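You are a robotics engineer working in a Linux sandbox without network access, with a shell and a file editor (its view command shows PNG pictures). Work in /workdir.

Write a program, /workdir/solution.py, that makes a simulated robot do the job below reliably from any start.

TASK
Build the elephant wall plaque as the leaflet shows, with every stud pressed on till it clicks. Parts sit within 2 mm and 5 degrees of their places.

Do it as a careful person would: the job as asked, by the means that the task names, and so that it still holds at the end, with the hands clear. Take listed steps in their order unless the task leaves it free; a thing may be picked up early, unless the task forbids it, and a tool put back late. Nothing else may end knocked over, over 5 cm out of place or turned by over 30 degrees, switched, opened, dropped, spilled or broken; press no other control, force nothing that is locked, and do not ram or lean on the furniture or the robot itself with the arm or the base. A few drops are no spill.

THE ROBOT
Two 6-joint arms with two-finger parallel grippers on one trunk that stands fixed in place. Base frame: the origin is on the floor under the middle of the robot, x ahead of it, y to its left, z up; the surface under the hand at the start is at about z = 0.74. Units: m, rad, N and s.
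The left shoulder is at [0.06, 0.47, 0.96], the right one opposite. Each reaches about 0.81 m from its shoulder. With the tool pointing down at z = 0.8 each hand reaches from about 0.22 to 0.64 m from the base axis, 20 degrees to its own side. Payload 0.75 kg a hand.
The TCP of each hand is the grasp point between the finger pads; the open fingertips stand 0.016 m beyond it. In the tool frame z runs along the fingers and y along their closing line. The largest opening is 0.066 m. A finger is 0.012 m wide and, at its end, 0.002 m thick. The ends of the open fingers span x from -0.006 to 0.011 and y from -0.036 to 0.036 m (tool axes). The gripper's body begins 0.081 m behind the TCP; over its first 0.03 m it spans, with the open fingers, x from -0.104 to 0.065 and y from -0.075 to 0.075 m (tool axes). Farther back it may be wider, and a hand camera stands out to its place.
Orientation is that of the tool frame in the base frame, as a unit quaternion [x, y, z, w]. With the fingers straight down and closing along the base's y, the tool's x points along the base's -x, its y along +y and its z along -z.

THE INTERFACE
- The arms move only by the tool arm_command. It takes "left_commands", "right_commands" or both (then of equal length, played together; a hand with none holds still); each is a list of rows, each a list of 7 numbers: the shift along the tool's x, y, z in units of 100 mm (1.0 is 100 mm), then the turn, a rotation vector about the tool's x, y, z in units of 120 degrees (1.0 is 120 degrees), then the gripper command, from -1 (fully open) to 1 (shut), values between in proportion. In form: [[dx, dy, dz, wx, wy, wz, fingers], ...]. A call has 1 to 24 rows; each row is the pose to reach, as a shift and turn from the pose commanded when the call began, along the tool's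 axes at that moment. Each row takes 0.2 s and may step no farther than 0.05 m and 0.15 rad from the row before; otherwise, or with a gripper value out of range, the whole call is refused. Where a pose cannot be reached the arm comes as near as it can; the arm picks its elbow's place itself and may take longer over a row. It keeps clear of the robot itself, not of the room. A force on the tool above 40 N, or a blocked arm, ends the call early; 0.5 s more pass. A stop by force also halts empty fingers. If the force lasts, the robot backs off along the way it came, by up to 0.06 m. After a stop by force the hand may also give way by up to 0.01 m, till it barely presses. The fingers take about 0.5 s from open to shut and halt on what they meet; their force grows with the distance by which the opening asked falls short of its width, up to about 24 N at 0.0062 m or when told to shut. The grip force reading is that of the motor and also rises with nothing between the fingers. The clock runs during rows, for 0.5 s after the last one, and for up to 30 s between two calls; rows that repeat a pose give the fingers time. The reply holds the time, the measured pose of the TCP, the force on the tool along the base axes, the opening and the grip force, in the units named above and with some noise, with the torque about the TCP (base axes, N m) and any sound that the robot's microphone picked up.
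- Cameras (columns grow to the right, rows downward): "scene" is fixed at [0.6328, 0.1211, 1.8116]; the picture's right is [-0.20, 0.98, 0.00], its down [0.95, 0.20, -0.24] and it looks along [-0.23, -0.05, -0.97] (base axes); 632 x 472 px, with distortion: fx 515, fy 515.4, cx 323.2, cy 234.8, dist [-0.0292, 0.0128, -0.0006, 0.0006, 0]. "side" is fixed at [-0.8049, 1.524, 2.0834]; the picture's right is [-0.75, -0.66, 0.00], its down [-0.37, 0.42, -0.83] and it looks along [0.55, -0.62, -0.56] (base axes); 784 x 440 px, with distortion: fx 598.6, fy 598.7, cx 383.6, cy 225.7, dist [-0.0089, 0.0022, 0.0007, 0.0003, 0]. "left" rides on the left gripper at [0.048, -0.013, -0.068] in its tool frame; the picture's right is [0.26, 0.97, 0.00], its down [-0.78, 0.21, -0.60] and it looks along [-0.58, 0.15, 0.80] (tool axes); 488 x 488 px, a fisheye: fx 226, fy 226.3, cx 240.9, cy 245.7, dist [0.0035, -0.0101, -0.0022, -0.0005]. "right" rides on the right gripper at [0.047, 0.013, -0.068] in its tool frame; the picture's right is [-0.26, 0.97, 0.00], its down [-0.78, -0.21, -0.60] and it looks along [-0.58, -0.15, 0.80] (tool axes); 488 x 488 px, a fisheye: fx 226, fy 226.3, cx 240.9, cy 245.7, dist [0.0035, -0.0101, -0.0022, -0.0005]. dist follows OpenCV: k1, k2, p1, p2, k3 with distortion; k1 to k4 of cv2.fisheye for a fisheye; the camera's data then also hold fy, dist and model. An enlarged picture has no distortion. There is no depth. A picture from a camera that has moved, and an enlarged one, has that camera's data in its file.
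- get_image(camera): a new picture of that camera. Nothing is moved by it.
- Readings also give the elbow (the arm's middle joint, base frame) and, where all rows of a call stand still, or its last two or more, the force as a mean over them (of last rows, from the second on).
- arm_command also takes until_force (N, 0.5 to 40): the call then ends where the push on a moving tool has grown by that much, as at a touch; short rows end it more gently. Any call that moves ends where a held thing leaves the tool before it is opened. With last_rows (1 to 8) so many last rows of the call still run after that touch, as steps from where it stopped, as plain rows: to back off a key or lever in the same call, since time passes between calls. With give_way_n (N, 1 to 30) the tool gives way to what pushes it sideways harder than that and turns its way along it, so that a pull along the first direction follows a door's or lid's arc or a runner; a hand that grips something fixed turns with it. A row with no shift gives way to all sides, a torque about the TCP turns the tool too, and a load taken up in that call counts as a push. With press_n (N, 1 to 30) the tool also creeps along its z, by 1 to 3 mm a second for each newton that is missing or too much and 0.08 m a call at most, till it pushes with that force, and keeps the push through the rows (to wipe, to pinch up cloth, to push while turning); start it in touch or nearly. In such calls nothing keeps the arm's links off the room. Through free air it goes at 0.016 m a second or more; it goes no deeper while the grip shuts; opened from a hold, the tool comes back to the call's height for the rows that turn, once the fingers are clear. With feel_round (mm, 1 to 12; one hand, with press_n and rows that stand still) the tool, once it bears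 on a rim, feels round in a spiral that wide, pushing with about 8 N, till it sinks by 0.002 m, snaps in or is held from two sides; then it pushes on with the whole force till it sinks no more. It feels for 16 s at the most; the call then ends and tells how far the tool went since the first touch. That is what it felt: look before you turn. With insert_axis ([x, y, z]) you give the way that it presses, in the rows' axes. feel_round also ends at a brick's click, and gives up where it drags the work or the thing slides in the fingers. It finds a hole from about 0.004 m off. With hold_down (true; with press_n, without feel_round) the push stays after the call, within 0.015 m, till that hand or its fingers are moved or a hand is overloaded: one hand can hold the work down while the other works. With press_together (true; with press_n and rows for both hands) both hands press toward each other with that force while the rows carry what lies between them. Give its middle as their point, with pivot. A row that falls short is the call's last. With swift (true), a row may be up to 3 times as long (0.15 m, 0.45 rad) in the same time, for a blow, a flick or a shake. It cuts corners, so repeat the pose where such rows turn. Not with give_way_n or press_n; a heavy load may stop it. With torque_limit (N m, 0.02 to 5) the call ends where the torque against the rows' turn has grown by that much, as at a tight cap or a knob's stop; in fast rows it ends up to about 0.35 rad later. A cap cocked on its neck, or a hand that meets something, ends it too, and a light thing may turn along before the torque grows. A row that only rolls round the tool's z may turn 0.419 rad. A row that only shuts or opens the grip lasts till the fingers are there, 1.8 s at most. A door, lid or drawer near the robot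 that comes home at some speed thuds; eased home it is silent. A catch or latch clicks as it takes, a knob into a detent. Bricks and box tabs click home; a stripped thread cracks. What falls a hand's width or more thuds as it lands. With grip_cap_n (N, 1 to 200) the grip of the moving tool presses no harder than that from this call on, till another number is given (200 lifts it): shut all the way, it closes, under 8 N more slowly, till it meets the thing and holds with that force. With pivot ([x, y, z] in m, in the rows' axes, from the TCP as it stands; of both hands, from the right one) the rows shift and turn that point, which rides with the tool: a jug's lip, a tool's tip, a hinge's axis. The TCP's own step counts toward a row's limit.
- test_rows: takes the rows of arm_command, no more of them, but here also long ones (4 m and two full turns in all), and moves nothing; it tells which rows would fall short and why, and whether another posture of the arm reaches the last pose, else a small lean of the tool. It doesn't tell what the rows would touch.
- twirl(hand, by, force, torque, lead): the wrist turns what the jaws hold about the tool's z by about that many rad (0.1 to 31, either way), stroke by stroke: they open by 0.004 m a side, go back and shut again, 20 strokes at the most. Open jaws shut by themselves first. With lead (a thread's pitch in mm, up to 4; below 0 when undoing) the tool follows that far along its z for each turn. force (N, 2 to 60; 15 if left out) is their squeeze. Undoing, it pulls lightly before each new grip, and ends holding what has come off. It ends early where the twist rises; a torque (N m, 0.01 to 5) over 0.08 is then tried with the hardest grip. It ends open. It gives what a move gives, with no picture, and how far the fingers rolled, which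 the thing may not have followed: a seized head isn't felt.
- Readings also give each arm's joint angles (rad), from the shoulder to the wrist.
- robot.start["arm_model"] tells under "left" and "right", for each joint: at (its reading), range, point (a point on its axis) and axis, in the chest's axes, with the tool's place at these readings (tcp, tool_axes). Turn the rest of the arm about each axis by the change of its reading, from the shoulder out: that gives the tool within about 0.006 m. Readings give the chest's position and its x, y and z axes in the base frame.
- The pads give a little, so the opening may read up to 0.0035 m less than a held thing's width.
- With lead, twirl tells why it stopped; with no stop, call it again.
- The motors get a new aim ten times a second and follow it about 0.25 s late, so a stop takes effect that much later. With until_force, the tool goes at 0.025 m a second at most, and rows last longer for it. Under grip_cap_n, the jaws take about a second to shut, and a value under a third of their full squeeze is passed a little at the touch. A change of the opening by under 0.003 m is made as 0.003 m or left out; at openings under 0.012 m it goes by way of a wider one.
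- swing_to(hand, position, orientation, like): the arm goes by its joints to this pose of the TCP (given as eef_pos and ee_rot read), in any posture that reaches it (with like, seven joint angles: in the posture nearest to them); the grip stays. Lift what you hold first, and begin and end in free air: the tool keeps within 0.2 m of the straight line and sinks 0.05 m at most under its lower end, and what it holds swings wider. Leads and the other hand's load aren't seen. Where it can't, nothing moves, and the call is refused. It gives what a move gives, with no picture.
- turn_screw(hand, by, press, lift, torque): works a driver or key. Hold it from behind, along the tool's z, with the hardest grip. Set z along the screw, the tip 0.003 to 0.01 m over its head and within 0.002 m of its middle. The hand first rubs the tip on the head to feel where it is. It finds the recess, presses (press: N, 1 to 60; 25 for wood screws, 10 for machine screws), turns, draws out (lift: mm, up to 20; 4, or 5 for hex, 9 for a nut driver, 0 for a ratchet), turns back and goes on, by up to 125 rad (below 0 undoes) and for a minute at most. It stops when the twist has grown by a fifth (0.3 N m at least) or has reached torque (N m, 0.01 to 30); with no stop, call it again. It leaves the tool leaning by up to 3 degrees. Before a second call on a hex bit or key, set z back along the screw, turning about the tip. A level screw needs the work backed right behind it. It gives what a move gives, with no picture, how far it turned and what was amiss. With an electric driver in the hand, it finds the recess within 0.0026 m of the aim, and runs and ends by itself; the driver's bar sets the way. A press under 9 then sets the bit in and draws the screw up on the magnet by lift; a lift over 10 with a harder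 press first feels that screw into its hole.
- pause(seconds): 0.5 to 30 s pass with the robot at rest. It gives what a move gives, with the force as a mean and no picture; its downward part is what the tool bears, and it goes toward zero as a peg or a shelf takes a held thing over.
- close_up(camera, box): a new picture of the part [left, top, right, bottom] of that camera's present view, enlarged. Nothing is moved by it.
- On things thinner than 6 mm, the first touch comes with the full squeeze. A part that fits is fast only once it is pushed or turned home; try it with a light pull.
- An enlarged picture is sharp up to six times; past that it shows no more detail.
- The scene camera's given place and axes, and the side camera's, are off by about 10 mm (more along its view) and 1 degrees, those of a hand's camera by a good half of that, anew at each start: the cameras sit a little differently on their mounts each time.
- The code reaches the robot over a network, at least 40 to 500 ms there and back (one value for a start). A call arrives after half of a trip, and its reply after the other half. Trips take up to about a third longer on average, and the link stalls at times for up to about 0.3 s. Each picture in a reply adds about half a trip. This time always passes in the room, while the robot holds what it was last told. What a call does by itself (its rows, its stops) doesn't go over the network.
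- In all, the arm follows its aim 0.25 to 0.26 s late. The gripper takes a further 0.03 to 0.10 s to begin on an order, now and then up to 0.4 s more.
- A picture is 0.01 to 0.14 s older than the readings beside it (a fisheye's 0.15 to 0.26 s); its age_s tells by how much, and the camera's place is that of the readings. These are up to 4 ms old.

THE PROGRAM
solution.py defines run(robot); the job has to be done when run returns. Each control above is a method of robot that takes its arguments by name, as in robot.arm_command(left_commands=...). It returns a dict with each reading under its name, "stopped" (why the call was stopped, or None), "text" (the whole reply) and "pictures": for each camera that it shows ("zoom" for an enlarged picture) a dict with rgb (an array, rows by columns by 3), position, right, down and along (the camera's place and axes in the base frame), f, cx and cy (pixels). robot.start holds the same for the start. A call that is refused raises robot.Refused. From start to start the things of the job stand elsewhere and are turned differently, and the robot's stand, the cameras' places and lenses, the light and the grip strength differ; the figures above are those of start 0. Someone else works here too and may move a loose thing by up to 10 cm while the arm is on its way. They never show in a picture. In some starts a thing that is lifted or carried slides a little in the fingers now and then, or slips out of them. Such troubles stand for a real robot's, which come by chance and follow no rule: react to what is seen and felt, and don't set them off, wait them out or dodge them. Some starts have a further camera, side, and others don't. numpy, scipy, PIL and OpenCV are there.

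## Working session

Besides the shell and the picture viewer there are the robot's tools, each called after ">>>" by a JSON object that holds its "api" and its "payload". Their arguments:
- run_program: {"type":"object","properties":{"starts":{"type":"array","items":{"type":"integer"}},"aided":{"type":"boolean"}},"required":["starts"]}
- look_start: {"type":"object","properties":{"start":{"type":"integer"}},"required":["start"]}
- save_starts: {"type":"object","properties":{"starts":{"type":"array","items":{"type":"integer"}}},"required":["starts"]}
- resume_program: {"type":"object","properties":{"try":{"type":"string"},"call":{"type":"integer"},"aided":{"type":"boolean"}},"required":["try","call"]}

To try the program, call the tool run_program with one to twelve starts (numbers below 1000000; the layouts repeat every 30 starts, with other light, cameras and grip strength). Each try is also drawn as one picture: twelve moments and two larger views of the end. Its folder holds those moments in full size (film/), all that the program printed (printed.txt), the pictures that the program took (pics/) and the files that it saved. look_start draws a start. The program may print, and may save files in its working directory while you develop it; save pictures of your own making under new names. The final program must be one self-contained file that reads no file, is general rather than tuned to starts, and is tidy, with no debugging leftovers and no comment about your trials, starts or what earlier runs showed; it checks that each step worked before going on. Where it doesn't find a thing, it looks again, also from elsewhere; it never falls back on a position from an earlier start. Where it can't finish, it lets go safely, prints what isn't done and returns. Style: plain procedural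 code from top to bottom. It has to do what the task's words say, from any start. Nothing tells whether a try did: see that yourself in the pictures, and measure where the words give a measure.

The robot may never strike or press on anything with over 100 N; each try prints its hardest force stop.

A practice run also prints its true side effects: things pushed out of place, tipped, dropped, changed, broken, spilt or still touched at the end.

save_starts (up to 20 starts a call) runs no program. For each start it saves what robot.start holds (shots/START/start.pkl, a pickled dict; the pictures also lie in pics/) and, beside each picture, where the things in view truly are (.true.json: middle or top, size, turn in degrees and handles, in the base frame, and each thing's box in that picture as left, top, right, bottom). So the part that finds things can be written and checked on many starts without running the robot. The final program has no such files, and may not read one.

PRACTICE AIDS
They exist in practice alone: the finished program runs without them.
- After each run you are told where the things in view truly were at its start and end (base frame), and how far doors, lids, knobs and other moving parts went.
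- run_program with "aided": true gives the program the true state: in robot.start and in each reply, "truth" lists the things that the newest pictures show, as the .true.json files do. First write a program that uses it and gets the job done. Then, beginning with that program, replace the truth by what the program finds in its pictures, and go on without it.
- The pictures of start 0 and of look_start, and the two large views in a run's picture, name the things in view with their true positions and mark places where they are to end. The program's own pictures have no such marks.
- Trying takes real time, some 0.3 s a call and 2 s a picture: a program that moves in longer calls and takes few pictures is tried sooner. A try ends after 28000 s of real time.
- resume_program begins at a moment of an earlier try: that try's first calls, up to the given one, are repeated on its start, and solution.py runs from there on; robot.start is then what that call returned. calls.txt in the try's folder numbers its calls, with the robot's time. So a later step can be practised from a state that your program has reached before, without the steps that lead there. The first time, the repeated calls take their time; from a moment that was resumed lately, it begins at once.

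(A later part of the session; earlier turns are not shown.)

>>> {"api": "run_program", "payload": {"starts": [80,81,82,83,110,111,112,113,66,68,70,71]}}

```text
start 80: the program ran to its end; ended at 2223 s after 1411 calls; force stops 0; side effects: none; picture: runs/064_start80/film.png
truly, at the start (base frame, m): elephant plaque middle [0.491, 0.188, 0.765], turned -85.0 degrees; elephant body middle [0.33, 0.503, 0.75], turned -86.0 degrees; elephant trunk middle [0.425, 0.573, 0.75], turned -86.0 degrees; red howdah middle [0.549, -0.093, 0.75], turned -87.0 degrees; elephant head middle [0.434, 0.449, 0.75], turned -86.0 degrees; saddle cloth middle [0.693, 0.542, 0.745], turned -13.0 degrees; elephant ear middle [0.541, 0.547, 0.75], turned -82.0 degrees; elephant leg middle [0.353, -0.088, 0.75], turned -87.0 degrees; elephant leg middle [0.356, -0.144, 0.75], turned -87.0 degrees; elephant leg middle [0.36, -0.2, 0.75], turned -87.0 degrees; elephant leg middle [0.363, -0.255, 0.75], turned -87.0 degrees; mirror stud middle [0.476, -0.082, 0.75], turned -87.0 degrees; mirror stud middle [0.479, -0.126, 0.75], turned -87.0 degrees; mirror stud middle [0.515, -0.156, 0.75], turned 120.0 degrees; mirror stud middle [0.484, -0.213, 0.75], turned -87.0 degrees; mirror stud middle [0.487, -0.255, 0.75], turned -87.0 degrees
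truly, at the end (base frame, m): elephant plaque middle [0.46, 0.187, 0.765], turned -85.0 degrees; elephant body middle [0.469, 0.15, 0.758], turned -85.0 degrees; elephant trunk middle [0.477, 0.286, 0.758], turned -85.0 degrees; red howdah middle [0.527, 0.154, 0.758], turned -84.0 degrees; elephant head middle [0.471, 0.242, 0.768], turned -85.0 degrees; saddle cloth middle [0.476, 0.149, 0.768], turned -85.0 degrees; elephant ear middle [0.47, 0.22, 0.778], turned -85.0 degrees; elephant leg middle [0.417, 0.127, 0.758], turned -83.0 degrees; elephant leg middle [0.423, 0.088, 0.758], turned -74.0 degrees; elephant leg middle [0.413, 0.171, 0.758], turned -86.0 degrees; elephant leg middle [0.41, 0.212, 0.758], turned -93.0 degrees; mirror stud middle [0.471, 0.13, 0.779], turned -103.0 degrees; mirror stud middle [0.527, 0.154, 0.769], turned 116.0 degrees; mirror stud middle [0.48, 0.227, 0.789], turned 50.0 degrees; mirror stud middle [0.467, 0.168, 0.779], turned 23.0 degrees; mirror stud middle [0.464, 0.302, 0.769], turned 146.0 degrees
Trying again: the yellow stud sits too badly in the fingers.
The plaque is built.

start 81: the program ran to its end; ended at 1887 s after 1166 calls; force stops 0; side effects: none; picture: runs/064_start81/film.png
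truly, at the start (base frame, m): elephant plaque middle [0.45, -0.003, 0.765], turned -92.0 degrees; elephant body middle [0.284, 0.322, 0.75], turned -85.0 degrees; elephant trunk middle [0.378, 0.393, 0.75], turned -85.0 degrees; red howdah middle [0.49, -0.248, 0.75], turned -89.0 degrees; elephant head middle [0.389, 0.269, 0.75], turned -85.0 degrees; saddle cloth middle [0.574, 0.389, 0.745], turned -160.0 degrees; elephant ear middle [0.606, 0.308, 0.745], turned 111.0 degrees; elephant leg middle [0.294, -0.236, 0.75], turned -89.0 degrees; elephant leg middle [0.296, -0.292, 0.75], turned -89.0 degrees; elephant leg middle [0.297, -0.347, 0.75], turned -89.0 degrees; elephant leg middle [0.298, -0.403, 0.75], turned -89.0 degrees; mirror stud middle [0.426, -0.205, 0.75], turned -112.0 degrees; mirror stud middle [0.384, -0.234, 0.75], turned -44.0 degrees; mirror stud middle [0.42, -0.322, 0.75], turned -89.0 degrees; mirror stud middle [0.421, -0.366, 0.75], turned -89.0 degrees; mirror stud middle [0.422, -0.408, 0.75], turned -89.0 degrees
truly, at the end (base frame, m): elephant plaque middle [0.449, -0.005, 0.765], turned -92.0 degrees; elephant body middle [0.454, -0.042, 0.758], turned -92.0 degrees; elephant trunk middle [0.478, 0.093, 0.758], turned -91.0 degrees; red howdah middle [0.512, -0.045, 0.758], turned -91.0 degrees; elephant head middle [0.467, 0.05, 0.768], turned -91.0 degrees; saddle cloth middle [0.461, -0.044, 0.768], turned -92.0 degrees; elephant ear middle [0.464, 0.028, 0.778], turned -91.0 degrees; elephant leg middle [0.4, -0.059, 0.758], turned -90.0 degrees; elephant leg middle [0.403, 0.026, 0.758], turned -100.0 degrees; elephant leg middle [0.402, -0.015, 0.758], turned -93.0 degrees; elephant leg middle [0.401, -0.098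, 0.758], turned -82.0 degrees; mirror stud middle [0.455, -0.025, 0.779], turned -98.0 degrees; mirror stud middle [0.466, 0.109, 0.769], turned 45.0 degrees; mirror stud middle [0.453, -0.063, 0.779], turned -103.0 degrees; mirror stud middle [0.512, -0.045, 0.769], turned -154.0 degrees; mirror stud middle [0.474, 0.033, 0.789], turned -169.0 degrees
Trying again: the left arm didn't get to its goal (stopped in row 5 (left hand): the held thing left the tool; the commanded pose is now the measured one).
The plaque is built.

start 82: the program ran to its end; ended at 1508 s after 1237 calls; force stops 0; side effects: none; picture: runs/064_start82/film.png
truly, at the start (base frame, m): elephant plaque middle [0.411, 0.07, 0.765], turned 9.0 degrees; elephant body middle [0.274, 0.394, 0.75], turned -96.0 degrees; elephant trunk middle [0.379, 0.446, 0.75], turned -96.0 degrees; red howdah middle [0.501, -0.184, 0.75], turned -91.0 degrees; elephant head middle [0.367, 0.322, 0.75], turned -96.0 degrees; saddle cloth middle [0.484, 0.431, 0.75], turned -96.0 degrees; elephant ear middle [0.651, 0.295, 0.745], turned 13.0 degrees; elephant leg middle [0.306, -0.164, 0.75], turned -91.0 degrees; elephant leg middle [0.306, -0.22, 0.75], turned -91.0 degrees; elephant leg middle [0.305, -0.276, 0.75], turned -91.0 degrees; elephant leg middle [0.304, -0.332, 0.75], turned -91.0 degrees; mirror stud middle [0.419, -0.157, 0.75], turned 137.0 degrees; mirror stud middle [0.429, -0.211, 0.75], turned -91.0 degrees; mirror stud middle [0.429, -0.255, 0.75], turned -91.0 degrees; mirror stud middle [0.428, -0.299, 0.75], turned -91.0 degrees; mirror stud middle [0.427, -0.341, 0.75], turned -91.0 degrees
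truly, at the end (base frame, m): elephant plaque middle [0.406, 0.071, 0.765], turned 9.0 degrees; elephant body middle [0.443, 0.083, 0.758], turned 9.0 degrees; elephant trunk middle [0.305, 0.083, 0.758], turned 9.0 degrees; red howdah middle [0.435, 0.14, 0.758], turned 8.0 degrees; elephant head middle [0.35, 0.08, 0.768], turned 9.0 degrees; saddle cloth middle [0.443, 0.09, 0.768], turned 8.0 degrees; elephant ear middle [0.371, 0.08, 0.778], turned 8.0 degrees; elephant leg middle [0.468, 0.033, 0.758], turned 11.0 degrees; elephant leg middle [0.384, 0.021, 0.758], turned 0.0 degrees; elephant leg middle [0.507, 0.041, 0.758], turned 19.0 degrees; elephant leg middle [0.425, 0.026, 0.758], turned 7.0 degrees; mirror stud middle [0.424, 0.08, 0.779], turned 132.0 degrees; mirror stud middle [0.462, 0.086, 0.779], turned 31.0 degrees; mirror stud middle [0.364, 0.089, 0.789], turned -145.0 degrees; mirror stud middle [0.435, 0.141, 0.769], turned -85.0 degrees; mirror stud middle [0.291, 0.068, 0.769], turned -73.0 degrees
Trying again: the mirror stud sits too badly in the fingers.
The plaque is built.

start 83: the program ran to its end; ended at 2047 s after 1520 calls; force stops 0; side effects: none; picture: runs/064_start83/film.png
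truly, at the start (base frame, m): elephant plaque middle [0.416, 0.177, 0.765], turned 2.0 degrees; elephant body middle [0.345, 0.44, 0.75], turned -90.0 degrees; elephant trunk middle [0.445, 0.502, 0.75], turned -90.0 degrees; red howdah middle [0.524, -0.122, 0.75], turned 150.0 degrees; elephant head middle [0.445, 0.378, 0.75], turned -90.0 degrees; saddle cloth middle [0.675, 0.437, 0.745], turned -87.0 degrees; elephant ear middle [0.513, 0.351, 0.75], turned -179.0 degrees; elephant leg middle [0.342, -0.13, 0.75], turned -85.0 degrees; elephant leg middle [0.347, -0.186, 0.75], turned -85.0 degrees; elephant leg middle [0.352, -0.241, 0.75], turned -85.0 degrees; elephant leg middle [0.357, -0.297, 0.75], turned -85.0 degrees; mirror stud middle [0.465, -0.12, 0.75], turned -85.0 degrees; mirror stud middle [0.411, -0.169, 0.75], turned -56.0 degrees; mirror stud middle [0.523, -0.213, 0.75], turned 60.0 degrees; mirror stud middle [0.477, -0.252, 0.75], turned -85.0 degrees; mirror stud middle [0.481, -0.294, 0.75], turned -85.0 degrees
truly, at the end (base frame, m): elephant plaque middle [0.42, 0.188, 0.765], turned 0.0 degrees; elephant body middle [0.458, 0.194, 0.758], turned 0.0 degrees; elephant trunk middle [0.323, 0.215, 0.758], turned 0.0 degrees; red howdah middle [0.459, 0.252, 0.758], turned 0.0 degrees; elephant head middle [0.366, 0.205, 0.768], turned 0.0 degrees; saddle cloth middle [0.459, 0.201, 0.768], turned -1.0 degrees; elephant ear middle [0.388, 0.202, 0.778], turned 0.0 degrees; elephant leg middle [0.432, 0.141, 0.758], turned -2.0 degrees; elephant leg middle [0.475, 0.14, 0.758], turned 2.0 degrees; elephant leg middle [0.391, 0.141, 0.758], turned -9.0 degrees; elephant leg middle [0.515, 0.142, 0.758], turned 10.0 degrees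; mirror stud middle [0.44, 0.194, 0.779], turned -11.0 degrees; mirror stud middle [0.382, 0.212, 0.789], turned -3.0 degrees; mirror stud middle [0.478, 0.194, 0.779], turned 154.0 degrees; mirror stud middle [0.459, 0.252, 0.769], turned -18.0 degrees; mirror stud middle [0.306, 0.203, 0.769], turned -36.0 degrees
Trying again: the left arm didn't get to its goal (stopped in row 4 (left hand): the held thing left the tool; the commanded pose is now the measured one).
Trying again: the fingers don't get down beside the cloth.
Trying again: a tray's rim is in the way beside the yellow stud.
The plaque is built.

start 110: the program ran to its end; ended at 3005 s after 1691 calls; force stops 0; side effects: none; picture: runs/064_start110/film.png
truly, at the start (base frame, m): elephant plaque middle [0.491, 0.188, 0.765], turned -85.0 degrees; elephant body middle [0.33, 0.503, 0.75], turned -86.0 degrees; elephant trunk middle [0.424, 0.573, 0.75], turned -86.0 degrees; red howdah middle [0.549, -0.093, 0.75], turned -86.0 degrees; elephant head middle [0.434, 0.449, 0.75], turned -86.0 degrees; saddle cloth middle [0.693, 0.542, 0.745], turned -13.0 degrees; elephant ear middle [0.541, 0.548, 0.75], turned -82.0 degrees; elephant leg middle [0.353, -0.088, 0.75], turned -86.0 degrees; elephant leg middle [0.357, -0.144, 0.75], turned -86.0 degrees; elephant leg middle [0.36, -0.199, 0.75], turned -86.0 degrees; elephant leg middle [0.363, -0.255, 0.75], turned -86.0 degrees; mirror stud middle [0.476, -0.081, 0.75], turned -86.0 degrees; mirror stud middle [0.479, -0.125, 0.75], turned -86.0 degrees; mirror stud middle [0.515, -0.156, 0.75], turned 121.0 degrees; mirror stud middle [0.485, -0.213, 0.75], turned -86.0 degrees; mirror stud middle [0.487, -0.255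, 0.75], turned -86.0 degrees
truly, at the end (base frame, m): elephant plaque middle [0.454, 0.188, 0.765], turned -86.0 degrees; elephant body middle [0.463, 0.15, 0.758], turned -86.0 degrees; elephant trunk middle [0.473, 0.287, 0.758], turned -86.0 degrees; red howdah middle [0.521, 0.154, 0.758], turned -86.0 degrees; elephant head middle [0.467, 0.243, 0.768], turned -86.0 degrees; saddle cloth middle [0.47, 0.15, 0.768], turned -86.0 degrees; elephant ear middle [0.466, 0.221, 0.778], turned -85.0 degrees; elephant leg middle [0.411, 0.128, 0.758], turned -84.0 degrees; elephant leg middle [0.407, 0.172, 0.758], turned -87.0 degrees; elephant leg middle [0.416, 0.089, 0.758], turned -76.0 degrees; elephant leg middle [0.405, 0.213, 0.758], turned -94.0 degrees; mirror stud middle [0.465, 0.13, 0.779], turned 13.0 degrees; mirror stud middle [0.462, 0.168, 0.779], turned -56.0 degrees; mirror stud middle [0.521, 0.154, 0.769], turned -25.0 degrees; mirror stud middle [0.475, 0.227, 0.789], turned 95.0 degrees; mirror stud middle [0.459, 0.302, 0.769], turned 153.0 degrees
Trying again: the left arm didn't get to its goal (stopped in row 11 (left hand): the held thing left the tool; the commanded pose is now the measured one).
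Trying again: the howdah isn't where it was.
Trying again: the howdah isn't where it was.
Trying again: the howdah isn't where it was.
Trying again: the yellow stud isn't where it was.
The plaque is built.

start 111: the program ran to its end; ended at 1458 s after 1253 calls; force stops 0; side effects: none; picture: runs/064_start111/film.png
truly, at the start (base frame, m): elephant plaque middle [0.45, -0.003, 0.765], turned -92.0 degrees; elephant body middle [0.284, 0.322, 0.75], turned -85.0 degrees; elephant trunk middle [0.378, 0.393, 0.75], turned -85.0 degrees; red howdah middle [0.49, -0.248, 0.75], turned -89.0 degrees; elephant head middle [0.389, 0.269, 0.75], turned -85.0 degrees; saddle cloth middle [0.574, 0.389, 0.745], turned -160.0 degrees; elephant ear middle [0.606, 0.308, 0.745], turned 111.0 degrees; elephant leg middle [0.294, -0.236, 0.75], turned -89.0 degrees; elephant leg middle [0.296, -0.292, 0.75], turned -89.0 degrees; elephant leg middle [0.297, -0.347, 0.75], turned -89.0 degrees; elephant leg middle [0.298, -0.403, 0.75], turned -89.0 degrees; mirror stud middle [0.426, -0.205, 0.75], turned -112.0 degrees; mirror stud middle [0.384, -0.234, 0.75], turned -44.0 degrees; mirror stud middle [0.42, -0.322, 0.75], turned -89.0 degrees; mirror stud middle [0.421, -0.366, 0.75], turned -89.0 degrees; mirror stud middle [0.422, -0.408, 0.75], turned -89.0 degrees
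truly, at the end (base frame, m): elephant plaque middle [0.448, -0.004, 0.765], turned -92.0 degrees; elephant body middle [0.452, -0.042, 0.758], turned -92.0 degrees; elephant trunk middle [0.478, 0.092, 0.758], turned -92.0 degrees; red howdah middle [0.511, -0.045, 0.758], turned -92.0 degrees; elephant head middle [0.467, 0.05, 0.768], turned -93.0 degrees; saddle cloth middle [0.46, -0.044, 0.768], turned -92.0 degrees; elephant ear middle [0.463, 0.028, 0.778], turned -92.0 degrees; elephant leg middle [0.4, -0.014, 0.758], turned -95.0 degrees; elephant leg middle [0.402, 0.027, 0.758], turned -101.0 degrees; elephant leg middle [0.398, -0.058, 0.758], turned -90.0 degrees; elephant leg middle [0.399, -0.098, 0.758], turned -82.0 degrees; mirror stud middle [0.51, -0.046, 0.769], turned -131.0 degrees; mirror stud middle [0.466, 0.109, 0.769], turned 69.0 degrees; mirror stud middle [0.473, 0.033, 0.789], turned -155.0 degrees; mirror stud middle [0.453, -0.025, 0.779], turned -153.0 degrees; mirror stud middle [0.452, -0.063, 0.779], turned -93.0 degrees
Trying again: the body sits too badly in the fingers.
Trying again: the ear isn't where it was.
The plaque is built.

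start 112: the program ran to its end; ended at 1591 s after 1272 calls; force stops 0; side effects: none; picture: runs/064_start112/film.png
truly, at the start (base frame, m): elephant plaque middle [0.411, 0.07, 0.765], turned 9.0 degrees; elephant body middle [0.274, 0.394, 0.75], turned -96.0 degrees; elephant trunk middle [0.379, 0.446, 0.75], turned -96.0 degrees; red howdah middle [0.501, -0.184, 0.75], turned -91.0 degrees; elephant head middle [0.367, 0.322, 0.75], turned -96.0 degrees; saddle cloth middle [0.484, 0.431, 0.75], turned -96.0 degrees; elephant ear middle [0.651, 0.295, 0.745], turned 13.0 degrees; elephant leg middle [0.306, -0.164, 0.75], turned -91.0 degrees; elephant leg middle [0.306, -0.22, 0.75], turned -91.0 degrees; elephant leg middle [0.305, -0.276, 0.75], turned -91.0 degrees; elephant leg middle [0.304, -0.332, 0.75], turned -91.0 degrees; mirror stud middle [0.419, -0.157, 0.75], turned 137.0 degrees; mirror stud middle [0.429, -0.211, 0.75], turned -91.0 degrees; mirror stud middle [0.429, -0.255, 0.75], turned -91.0 degrees; mirror stud middle [0.428, -0.299, 0.75], turned -91.0 degrees; mirror stud middle [0.427, -0.341, 0.75], turned -91.0 degrees
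truly, at the end (base frame, m): elephant plaque middle [0.411, 0.074, 0.765], turned 10.0 degrees; elephant body middle [0.447, 0.086, 0.758], turned 10.0 degrees; elephant trunk middle [0.31, 0.083, 0.758], turned 10.0 degrees; red howdah middle [0.439, 0.143, 0.758], turned 10.0 degrees; elephant head middle [0.355, 0.081, 0.768], turned 10.0 degrees; saddle cloth middle [0.447, 0.093, 0.768], turned 10.0 degrees; elephant ear middle [0.376, 0.082, 0.778], turned 10.0 degrees; elephant leg middle [0.473, 0.036, 0.758], turned 12.0 degrees; elephant leg middle [0.39, 0.023, 0.758], turned 1.0 degrees; elephant leg middle [0.512, 0.045, 0.758], turned 20.0 degrees; elephant leg middle [0.43, 0.029, 0.758], turned 8.0 degrees; mirror stud middle [0.43, 0.083, 0.779], turned -21.0 degrees; mirror stud middle [0.467, 0.09, 0.779], turned 97.0 degrees; mirror stud middle [0.438, 0.144, 0.769], turned 53.0 degrees; mirror stud middle [0.369, 0.091, 0.789], turned -70.0 degrees; mirror stud middle [0.296, 0.068, 0.769], turned -39.0 degrees
Trying again: the left arm didn't get to its goal (stopped in row 8 (left hand): the held thing left the tool; the commanded pose is now the measured one).
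Trying again: the fingers don't get down beside the trunk.
Trying again: no hand can bring the black stud to its place.
The plaque is built.

start 113: the program ran to its end; ended at 1786 s after 1399 calls; force stops 0; side effects: none; picture: runs/064_start113/film.png
truly, at the start (base frame, m): elephant plaque middle [0.416, 0.177, 0.765], turned 2.0 degrees; elephant body middle [0.345, 0.44, 0.75], turned -90.0 degrees; elephant trunk middle [0.445, 0.502, 0.75], turned -90.0 degrees; red howdah middle [0.524, -0.122, 0.75], turned 150.0 degrees; elephant head middle [0.445, 0.378, 0.75], turned -90.0 degrees; saddle cloth middle [0.675, 0.437, 0.745], turned -87.0 degrees; elephant ear middle [0.513, 0.351, 0.75], turned -179.0 degrees; elephant leg middle [0.342, -0.13, 0.75], turned -85.0 degrees; elephant leg middle [0.347, -0.186, 0.75], turned -85.0 degrees; elephant leg middle [0.352, -0.241, 0.75], turned -85.0 degrees; elephant leg middle [0.357, -0.297, 0.75], turned -85.0 degrees; mirror stud middle [0.466, -0.12, 0.75], turned -85.0 degrees; mirror stud middle [0.411, -0.169, 0.75], turned -56.0 degrees; mirror stud middle [0.523, -0.213, 0.75], turned 60.0 degrees; mirror stud middle [0.477, -0.252, 0.75], turned -85.0 degrees; mirror stud middle [0.481, -0.294, 0.75], turned -85.0 degrees
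truly, at the end (base frame, m): elephant plaque middle [0.415, 0.18, 0.765], turned 3.0 degrees; elephant body middle [0.453, 0.187, 0.758], turned 3.0 degrees; elephant trunk middle [0.316, 0.201, 0.758], turned 3.0 degrees; red howdah middle [0.451, 0.245, 0.758], turned 3.0 degrees; elephant head middle [0.36, 0.194, 0.768], turned 2.0 degrees; saddle cloth middle [0.453, 0.195, 0.768], turned 3.0 degrees; elephant ear middle [0.382, 0.191, 0.778], turned 2.0 degrees; elephant leg middle [0.388, 0.131, 0.758], turned -6.0 degrees; elephant leg middle [0.429, 0.133, 0.758], turned 1.0 degrees; elephant leg middle [0.473, 0.135, 0.758], turned 5.0 degrees; elephant leg middle [0.512, 0.139, 0.758], turned 13.0 degrees; mirror stud middle [0.451, 0.245, 0.769], turned -13.0 degrees; mirror stud middle [0.376, 0.202, 0.789], turned -14.0 degrees; mirror stud middle [0.435, 0.187, 0.779], turned 122.0 degrees; mirror stud middle [0.472, 0.188, 0.779], turned -34.0 degrees; mirror stud middle [0.3, 0.188, 0.769], turned -22.0 degrees
Trying again: the leg isn't where it was.
Trying again: a tray's rim is in the way beside the yellow stud.
The plaque is built.

start 66: the program ran to its end; ended at 1704 s after 1159 calls; force stops 0; side effects: none; picture: runs/064_start66/film.png
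truly, at the start (base frame, m): elephant plaque middle [0.371, 0.124, 0.765], turned -105.0 degrees; elephant body middle [0.281, 0.449, 0.75], turned -92.0 degrees; elephant trunk middle [0.384, 0.507, 0.75], turned -92.0 degrees; red howdah middle [0.508, -0.132, 0.75], turned -90.0 degrees; elephant head middle [0.379, 0.383, 0.75], turned -92.0 degrees; saddle cloth middle [0.488, 0.498, 0.75], turned -92.0 degrees; elephant ear middle [0.51, 0.406, 0.75], turned 31.0 degrees; elephant leg middle [0.312, -0.115, 0.75], turned -90.0 degrees; elephant leg middle [0.293, -0.185, 0.75], turned 85.0 degrees; elephant leg middle [0.312, -0.227, 0.75], turned -90.0 degrees; elephant leg middle [0.312, -0.283, 0.75], turned -90.0 degrees; mirror stud middle [0.438, -0.102, 0.75], turned 83.0 degrees; mirror stud middle [0.469, -0.19, 0.75], turned -34.0 degrees; mirror stud middle [0.436, -0.204, 0.75], turned -90.0 degrees; mirror stud middle [0.436, -0.248, 0.75], turned -90.0 degrees; mirror stud middle [0.436, -0.29, 0.75], turned -90.0 degrees
truly, at the end (base frame, m): elephant plaque middle [0.37, 0.122, 0.765], turned -105.0 degrees; elephant body middle [0.366, 0.084, 0.758], turned -105.0 degrees; elephant trunk middle [0.42, 0.21, 0.758], turned -104.0 degrees; red howdah middle [0.422, 0.068, 0.758], turned -104.0 degrees; elephant head middle [0.4, 0.17, 0.768], turned -105.0 degrees; saddle cloth middle [0.372, 0.081, 0.768], turned -104.0 degrees; elephant ear middle [0.392, 0.15, 0.778], turned -105.0 degrees; elephant leg middle [0.31, 0.08, 0.758], turned -103.0 degrees; elephant leg middle [0.332, 0.162, 0.758], turned -114.0 degrees; elephant leg middle [0.302, 0.042, 0.758], turned -95.0 degrees; elephant leg middle [0.321, 0.122, 0.758], turned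 -107.0 degrees; mirror stud middle [0.361, 0.064, 0.779], turned 61.0 degrees; mirror stud middle [0.371, 0.101, 0.779], turned -21.0 degrees; mirror stud middle [0.403, 0.152, 0.789], turned 146.0 degrees; mirror stud middle [0.413, 0.228, 0.769], turned 132.0 degrees; mirror stud middle [0.422, 0.068, 0.769], turned -155.0 degrees
Trying again: the yellow stud sits too badly in the fingers.
The plaque is built.

start 68: the program ran to its end; ended at 1945 s after 1221 calls; force stops 0; side effects: none; picture: runs/064_start68/film.png
truly, at the start (base frame, m): elephant plaque middle [0.426, 0.1, 0.765], turned -86.0 degrees; elephant body middle [0.277, 0.415, 0.75], turned -81.0 degrees; elephant trunk middle [0.366, 0.493, 0.75], turned -81.0 degrees; red howdah middle [0.476, -0.135, 0.75], turned -84.0 degrees; elephant head middle [0.386, 0.37, 0.75], turned -81.0 degrees; saddle cloth middle [0.649, 0.425, 0.745], turned 41.0 degrees; elephant ear middle [0.501, 0.352, 0.75], turned 113.0 degrees; elephant leg middle [0.28, -0.14, 0.75], turned -84.0 degrees; elephant leg middle [0.286, -0.195, 0.75], turned -84.0 degrees; elephant leg middle [0.293, -0.251, 0.75], turned -84.0 degrees; elephant leg middle [0.299, -0.306, 0.75], turned -84.0 degrees; mirror stud middle [0.403, -0.127, 0.75], turned -84.0 degrees; mirror stud middle [0.404, -0.202, 0.75], turned -108.0 degrees; mirror stud middle [0.476, -0.194, 0.75], turned -20.0 degrees; mirror stud middle [0.418, -0.258, 0.75], turned -84.0 degrees; mirror stud middle [0.423, -0.3, 0.75], turned -84.0 degrees
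truly, at the end (base frame, m): elephant plaque middle [0.425, 0.104, 0.765], turned -86.0 degrees; elephant body middle [0.433, 0.066, 0.758], turned -86.0 degrees; elephant trunk middle [0.445, 0.202, 0.758], turned -86.0 degrees; red howdah middle [0.492, 0.069, 0.758], turned -86.0 degrees; elephant head middle [0.438, 0.159, 0.768], turned -86.0 degrees; saddle cloth middle [0.44, 0.065, 0.768], turned -87.0 degrees; elephant ear middle [0.437, 0.137, 0.778], turned -85.0 degrees; elephant leg middle [0.379, 0.088, 0.758], turned -88.0 degrees; elephant leg middle [0.381, 0.045, 0.758], turned -84.0 degrees; elephant leg middle [0.386, 0.005, 0.758], turned -76.0 degrees; elephant leg middle [0.376, 0.129, 0.758], turned -95.0 degrees; mirror stud middle [0.435, 0.046, 0.779], turned -75.0 degrees; mirror stud middle [0.432, 0.084, 0.779], turned -107.0 degrees; mirror stud middle [0.491, 0.069, 0.769], turned 166.0 degrees; mirror stud middle [0.431, 0.218, 0.769], turned 57.0 degrees; mirror stud middle [0.446, 0.143, 0.789], turned 58.0 degrees
Trying again: a tray's rim is in the way beside the ear.
Trying again: the yellow stud isn't where it was.
The plaque is built.

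start 70: the program ran to its end; ended at 1352 s after 1109 calls; force stops 0; side effects: none; picture: runs/064_start70/film.png
truly, at the start (base frame, m): elephant plaque middle [0.442, 0.006, 0.765], turned -98.0 degrees; elephant body middle [0.329, 0.339, 0.75], turned -91.0 degrees; elephant trunk middle [0.43, 0.399, 0.75], turned -91.0 degrees; red howdah middle [0.535, -0.243, 0.75], turned -86.0 degrees; elephant head middle [0.427, 0.275, 0.75], turned -91.0 degrees; saddle cloth middle [0.514, 0.29, 0.75], turned 90.0 degrees; elephant ear middle [0.659, 0.349, 0.745], turned -111.0 degrees; elephant leg middle [0.339, -0.239, 0.75], turned -86.0 degrees; elephant leg middle [0.343, -0.295, 0.75], turned -86.0 degrees; elephant leg middle [0.347, -0.351, 0.75], turned -86.0 degrees; elephant leg middle [0.351, -0.407, 0.75], turned -86.0 degrees; mirror stud middle [0.532, -0.302, 0.75], turned 29.0 degrees; mirror stud middle [0.465, -0.276, 0.75], turned -86.0 degrees; mirror stud middle [0.405, -0.261, 0.75], turned -166.0 degrees; mirror stud middle [0.472, -0.364, 0.75], turned -86.0 degrees; mirror stud middle [0.475, -0.405, 0.75], turned -86.0 degrees
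truly, at the end (base frame, m): elephant plaque middle [0.438, 0.001, 0.765], turned -98.0 degrees; elephant body middle [0.439, -0.037, 0.758], turned -98.0 degrees; elephant trunk middle [0.479, 0.094, 0.758], turned -98.0 degrees; red howdah middle [0.497, -0.046, 0.758], turned -98.0 degrees; elephant head middle [0.463, 0.053, 0.768], turned -98.0 degrees; saddle cloth middle [0.446, -0.039, 0.768], turned -98.0 degrees; elephant ear middle [0.457, 0.032, 0.778], turned -98.0 degrees; elephant leg middle [0.39, -0.004, 0.758], turned -100.0 degrees; elephant leg middle [0.396, 0.037, 0.758], turned -107.0 degrees; elephant leg middle [0.38, -0.086, 0.758], turned -88.0 degrees; elephant leg middle [0.383, -0.047, 0.758], turned -96.0 degrees; mirror stud middle [0.496, -0.047, 0.769], turned 93.0 degrees; mirror stud middle [0.436, -0.057, 0.779], turned -90.0 degrees; mirror stud middle [0.442, -0.019, 0.779], turned -158.0 degrees; mirror stud middle [0.469, 0.112, 0.769], turned -78.0 degrees; mirror stud middle [0.468, 0.035, 0.789], turned -133.0 degrees
The plaque is built.

start 71: the program ran to its end; ended at 1612 s after 1125 calls; force stops 0; side effects: none; picture: runs/064_start71/film.png
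truly, at the start (base frame, m): elephant plaque middle [0.352, 0.055, 0.765], turned -81.0 degrees; elephant body middle [0.27, 0.403, 0.75], turned -88.0 degrees; elephant trunk middle [0.369, 0.468, 0.75], turned -88.0 degrees; red howdah middle [0.501, -0.224, 0.75], turned -44.0 degrees; elephant head middle [0.372, 0.344, 0.75], turned -88.0 degrees; saddle cloth middle [0.474, 0.431, 0.75], turned -178.0 degrees; elephant ear middle [0.626, 0.41, 0.745], turned 131.0 degrees; elephant leg middle [0.282, -0.21, 0.75], turned 98.0 degrees; elephant leg middle [0.31, -0.263, 0.75], turned 107.0 degrees; elephant leg middle [0.319, -0.312, 0.75], turned -82.0 degrees; elephant leg middle [0.327, -0.367, 0.75], turned -82.0 degrees; mirror stud middle [0.43, -0.154, 0.75], turned 71.0 degrees; mirror stud middle [0.414, -0.211, 0.75], turned -170.0 degrees; mirror stud middle [0.438, -0.271, 0.75], turned -82.0 degrees; mirror stud middle [0.444, -0.315, 0.75], turned -82.0 degrees; mirror stud middle [0.45, -0.357, 0.75], turned -82.0 degrees
truly, at the end (base frame, m): elephant plaque middle [0.35, 0.053, 0.765], turned -81.0 degrees; elephant body middle [0.362, 0.017, 0.758], turned -81.0 degrees; elephant trunk middle [0.361, 0.154, 0.758], turned -80.0 degrees; red howdah middle [0.42, 0.025, 0.758], turned -81.0 degrees; elephant head middle [0.358, 0.11, 0.768], turned -80.0 degrees; saddle cloth middle [0.369, 0.017, 0.768], turned -81.0 degrees; elephant ear middle [0.358, 0.088, 0.778], turned -81.0 degrees; elephant leg middle [0.299, 0.075, 0.758], turned -89.0 degrees; elephant leg middle [0.32, -0.048, 0.758], turned -71.0 degrees; elephant leg middle [0.312, -0.009, 0.758], turned -79.0 degrees; elephant leg middle [0.305, 0.034, 0.758], turned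 -83.0 degrees; mirror stud middle [0.359, 0.034, 0.779], turned 14.0 degrees; mirror stud middle [0.419, 0.025, 0.769], turned 128.0 degrees; mirror stud middle [0.368, 0.094, 0.789], turned -113.0 degrees; mirror stud middle [0.365, -0.003, 0.779], turned 36.0 degrees; mirror stud middle [0.346, 0.168, 0.769], turned -160.0 degrees
Trying again: the mirror stud isn't where it was.
Trying again: a tray's rim is in the way beside the mirror stud.
Trying again: the fingers don't get down beside the mirror stud.
Trying again: a tray's rim is in the way beside the mirror stud.
The plaque is built.
```

```bash
cd /workdir && for s in 80 81 82 83 110 111 112 113 66 68 70 71; do echo "$s: snaps $(grep -c 'HEARD.*snap' runs/064_start$s/dbg.txt) other: $(grep HEARD runs/064_start$s/dbg.txt | grep -v snap | cut -c1-60 | tr '\n' ';') $(grep TIME runs/064_start$s/dbg.txt | tail -1)"; done; grep -A90 -m1 'TROUBLE' runs/064_start110/dbg.txt | grep -E 'TROUBLE|PLAN|look round|TAKE|END|picked|FACE|survey' | cut -c1-170 | head -24; grep -B4 -A6 'no hand' runs/064_start112/dbg.txt | cut -c1-200
```

```text
80: snaps 10 other:  [1411] TIME 1540 cpu 91 mem 310
81: snaps 10 other:  [1166] TIME 1433 cpu 83 mem 310
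82: snaps 10 other:  [1237] TIME 1315 cpu 84 mem 314
83: snaps 10 other:  [1520] TIME 1511 cpu 87 mem 307
110: snaps 10 other:  [1691] TIME 2377 cpu 748 mem 346
111: snaps 10 other:  [1253] TIME 1203 cpu 92 mem 313
112: snaps 10 other:  [1272] TIME 1288 cpu 110 mem 316
113: snaps 10 other:  [1399] TIME 1371 cpu 92 mem 309
66: snaps 10 other:  [1159] TIME 1364 cpu 86 mem 312
68: snaps 10 other:  [1221] TIME 1447 cpu 93 mem 312
70: snaps 10 other:  [1109] TIME 1179 cpu 76 mem 313
71: snaps 10 other:  [1125] TIME 1287 cpu 90 mem 309
[506] TROUBLE the left arm didn't get to its goal (stopped in row 11 (left hand): the held thing left the tool; the commanded pose is now the measured one)
[522] look round [532.06 163.1  767.46] tru0.91 hea0.84 clo0.81 ear0.68 yel0.83 yel0.83 yel0.81 yel0.72 mir0.57 mir0.52 mir0.52 bla0.50 mir0.48 mir0.48
[528] survey left 200 tru0.91 hea0.84 clo0.81 ear0.68 yel0.83 yel0.83 yel0.81 yel0.72 mir0.57 mir0.52 mir0.52 bla0.50 mir0.48 mir0.48
[531] survey left 340 tru0.91 hea0.84 clo0.81 ear0.68 yel0.83 yel0.83 yel0.81 yel0.72 mir0.57 mir0.52 mir0.52 bla0.50 mir0.48 mir0.48
[534] survey left 480 tru0.91 hea0.84 clo0.81 ear0.68 yel0.83 yel0.83 yel0.81 yel0.72 mir0.57 mir0.52 mir0.52 bla0.50 mir0.48 mir0.48
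[541] survey right 200 tru0.91 hea0.84 clo0.81 ear0.68 yel0.83 yel0.83 yel0.81 yel0.72 mir0.57 mir0.52 mir0.52 bla0.50 mir0.48 mir0.48
[543] survey right 340 tru0.91 hea0.84 clo0.81 ear0.68 how0.57 yel0.83 yel0.83 yel0.81 yel0.72 mir0.57 mir0.52 mir0.52 bla0.50 mir0.48 mir0.48
[543] PLAN howdah left 4.3 -17.0 [-88. -44.  10.   0.   0. 150.] at [-2. -6.] -58
[548] TROUBLE the howdah isn't where it was
[565] look round [534.84 184.57 767.46] tru0.91 hea0.84 clo0.81 ear0.68 yel0.83 yel0.83 yel0.81 yel0.72 mir0.57 mir0.52 mir0.52 bla0.50 mir0.48 mir0.48
[571] survey left 200 tru0.91 hea0.84 clo0.81 ear0.68 yel0.83 yel0.83 yel0.81 yel0.72 mir0.57 mir0.52 mir0.52 bla0.50 mir0.48 mir0.48
[574] survey left 340 tru0.91 hea0.84 clo0.81 ear0.68 yel0.83 yel0.83 yel0.81 yel0.72 mir0.57 mir0.52 mir0.52 bla0.50 mir0.48 mir0.48
[577] survey left 480 tru0.91 hea0.84 clo0.81 ear0.68 yel0.83 yel0.83 yel0.81 yel0.72 mir0.57 mir0.52 mir0.52 bla0.50 mir0.48 mir0.48
[584] survey right 200 tru0.91 hea0.84 clo0.81 ear0.68 yel0.83 yel0.83 yel0.81 yel0.72 mir0.57 mir0.52 mir0.52 bla0.50 mir0.48 mir0.48
[587] survey right 340 tru0.91 hea0.84 clo0.81 ear0.68 yel0.83 yel0.83 yel0.81 yel0.72 mir0.57 mir0.52 mir0.52 bla0.50 mir0.48 mir0.48 how0.27
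[590] survey right 480 tru0.91 hea0.84 clo0.81 ear0.68 yel0.83 yel0.83 yel0.81 yel0.72 mir0.57 mir0.52 mir0.52 bla0.50 mir0.48 mir0.48 how0.27
[596] survey left 120 tru0.91 hea0.84 clo0.81 ear0.68 yel0.83 yel0.83 yel0.81 yel0.72 mir0.57 mir0.52 mir0.52 bla0.50 mir0.48 mir0.48 how0.27
[598] survey left 270 tru0.91 hea0.84 clo0.81 ear0.68 yel0.83 yel0.83 yel0.81 yel0.72 mir0.57 mir0.52 mir0.52 bla0.50 mir0.48 mir0.48 how0.27
[601] survey left 420 tru0.91 hea0.84 clo0.81 ear0.68 yel0.83 yel0.83 yel0.81 yel0.72 mir0.57 mir0.52 mir0.52 bla0.50 mir0.48 mir0.48 how0.27
[607] survey right 120 tru0.91 hea0.84 clo0.81 ear0.68 yel0.83 yel0.83 yel0.81 yel0.72 mir0.57 mir0.52 mir0.52 bla0.50 mir0.48 mir0.48 how0.29
[610] survey right 270 tru0.91 hea0.84 clo0.81 ear0.68 yel0.83 yel0.83 yel0.81 yel0.72 mir0.57 mir0.52 mir0.52 bla0.50 mir0.48 mir0.48 how0.29
[612] survey right 420 tru0.91 hea0.84 clo0.81 ear0.68 yel0.83 yel0.83 yel0.81 yel0.72 mir0.57 mir0.52 mir0.52 bla0.50 mir0.48 mir0.48 how0.29
[617] survey left 0 tru0.91 hea0.84 clo0.81 ear0.68 yel0.83 yel0.83 yel0.81 yel0.72 mir0.57 mir0.52 mir0.52 bla0.50 mir0.48 mir0.48 how0.29
[619] survey left 170 tru0.91 hea0.84 clo0.81 ear0.68 yel0.83 yel0.83 yel0.81 yel0.72 mir0.57 mir0.52 mir0.52 bla0.50 mir0.48 mir0.48 how0.29
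[1158] sink s509 13.2/1.1/3 6.4/1.0/4 1.1/0.9/6
[1161] HEARD snap
[1161] press 0.3(-0.2,0.5)10N 0.4(-0.3,0.5)12N 1.2(-0.3,0.7)15N
[1164] PLAN black stud left inf -25.0 final at [ 0. -7.] 90
[1164] TROUBLE no hand can bring the black stud to its place
[1183] look round [201.6  295.56 743.35] bla0.29
[1192] survey left 200 bla0.29
[1200] TIME 1234 cpu 108 mem 316
[1200] survey left 340 bla0.29
[1206] survey left 480 bla0.29
[1216] survey right 200 bla0.29
```

```bash
cd /workdir && awk -F'[][]' '$2>=500 && $2<=900' runs/064_start110/dbg.txt | grep -E 'TROUBLE|PLAN|TAKE|END|picked|FACE|measure howdah|measure .*howdah|dropped' | cut -c1-200 | head -24; cat dev/show.py; cd dev; S=400 RAW=1 python show.py 064_start110 510,518,542,546 4 2>&1 | tail -3
```

```text
[502] picked howdah left -2.8 width 44.8/45.6
[505] measure howdah outline 55 0.64 [-2.   2.9 -1.8 -0.2 -2.8  0.9] lines 437 0.97 [-2.2  4.  -0.1 -0.6  0.3 -0.8]
[506] TROUBLE the left arm didn't get to its goal (stopped in row 11 (left hand): the held thing left the tool; the commanded pose is now the measured one)
[543] PLAN howdah left 4.3 -17.0 [-88. -44.  10.   0.   0. 150.] at [-2. -6.] -58
[548] measure howdah outline 6 0.07 [-0.6 -3.6 -0.3 -0.   0.   2.9] lines 15 0.03 [ 0.6  1.5  2.3  0.   0.1 -0.1]
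[548] TROUBLE the howdah isn't where it was
[654] PLAN howdah left 5.0 -17.0 [-88. -44.  10.   0.   0. 150.] at [-10.  -1.] -36
[659] measure howdah outline 11 0.13 [ 1.  -5.9  0.2 -0.   0.   5.7] lines 16 0.04 [ 0.6  1.8  1.  -0.   0.  -0.7]
[659] TROUBLE the howdah isn't where it was
[763] PLAN howdah left 5.0 -17.0 [-102.7  -73.3   10.     0.     0.    90. ] at [ 8. -2.] -139
[768] measure howdah outline 8 0.09 [ 1.1 -2.6  0.1  0.   0.  -3.3] lines 18 0.04 [-0.6 -1.9 -0.9 -0.  -0.  -0.8]
[768] TROUBLE the howdah isn't where it was
[776] PLAN howdah left 1.1 -9.0 final at [  0. -16.] 90
[781] measure howdah outline 76 0.88 [ 0.8  0.9  1.6 -0.   0.1 -0.2] lines 438 0.97 [ 1.   0.7  0.8  0.  -0.  -0.1]
[784] measure howdah outline 74 0.86 [ 0.1  0.   1.  -0.1  0.1 -0.1] lines 435 0.96 [ 0.2 -0.1  0.3 -0.  -0.  -0. ]
[794] picked howdah left -0.4 width 44.8/45.6
[797] measure howdah outline 57 0.66 [-0.6 -0.  -0.2  0.4 -0.7  0. ] lines 434 0.96 [-0.6 -0.1 -0.5  0.1  0.1 -0.2]
[800] measure howdah outline 55 0.64 [-0.2  0.1 -0.3  0.8 -0.4 -0.1] lines 415 0.92 [-0.2  0.  -0.1 -0.1  0.   0. ]
[803] measure howdah outline 55 0.64 [-0.1 -0.   0.6  2.4  0.   0. ] lines 432 0.96 [ 0.1 -0.1  0.   0.   0.   0. ]
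[822] measure howdah outline 77 0.90 [ 0.2  0.2  1.   0.6 -1.  -0.1] lines 419 0.93 [ 0.3  0.   0.3  0.7 -0.2  0.1]
[822] PLAN trunk left 0.1 -0.0 final at [ 18. -20.] -133
[836] picked trunk left -0.4 width 25.6/26.3
[869] PLAN cloth left 1.4 -25.0 final at [-11.  -0.] 0
[884] picked cloth left -0.5 width 42.8/43.7
from util import *
# show.py run calls [n]: pictures of these calls (a-b,c,...) with fits
S=int(os.environ.get("S",400)); ims=[]
args=sys.argv[1:]; n=int(args.pop()) if len(args)%2 else 3
for run,calls in zip(args[::2],args[1::2]):
    L=loadlog(run); want=[i for c in calls.split(',') for i in range(int(c.split('-')[0]),int(c.split('-')[-1])+1)]
    for i in want:
        e=L[i-1] if i<=len(L) else None
        if e and e['pics']:
            p=pic(e); items=[]
            if 'fit' in p and not os.environ.get('RAW'): items=[(KIT[p['fit'][0]],p['fit'][1])]
            im=overlay(p,items); im=cv2.resize(im,(S,S),interpolation=cv2.INTER_AREA); cv2.putText(im,str(i),(5,20),0,.7,(0,255,255),2); ims.append(im)
grid(ims,n)
```

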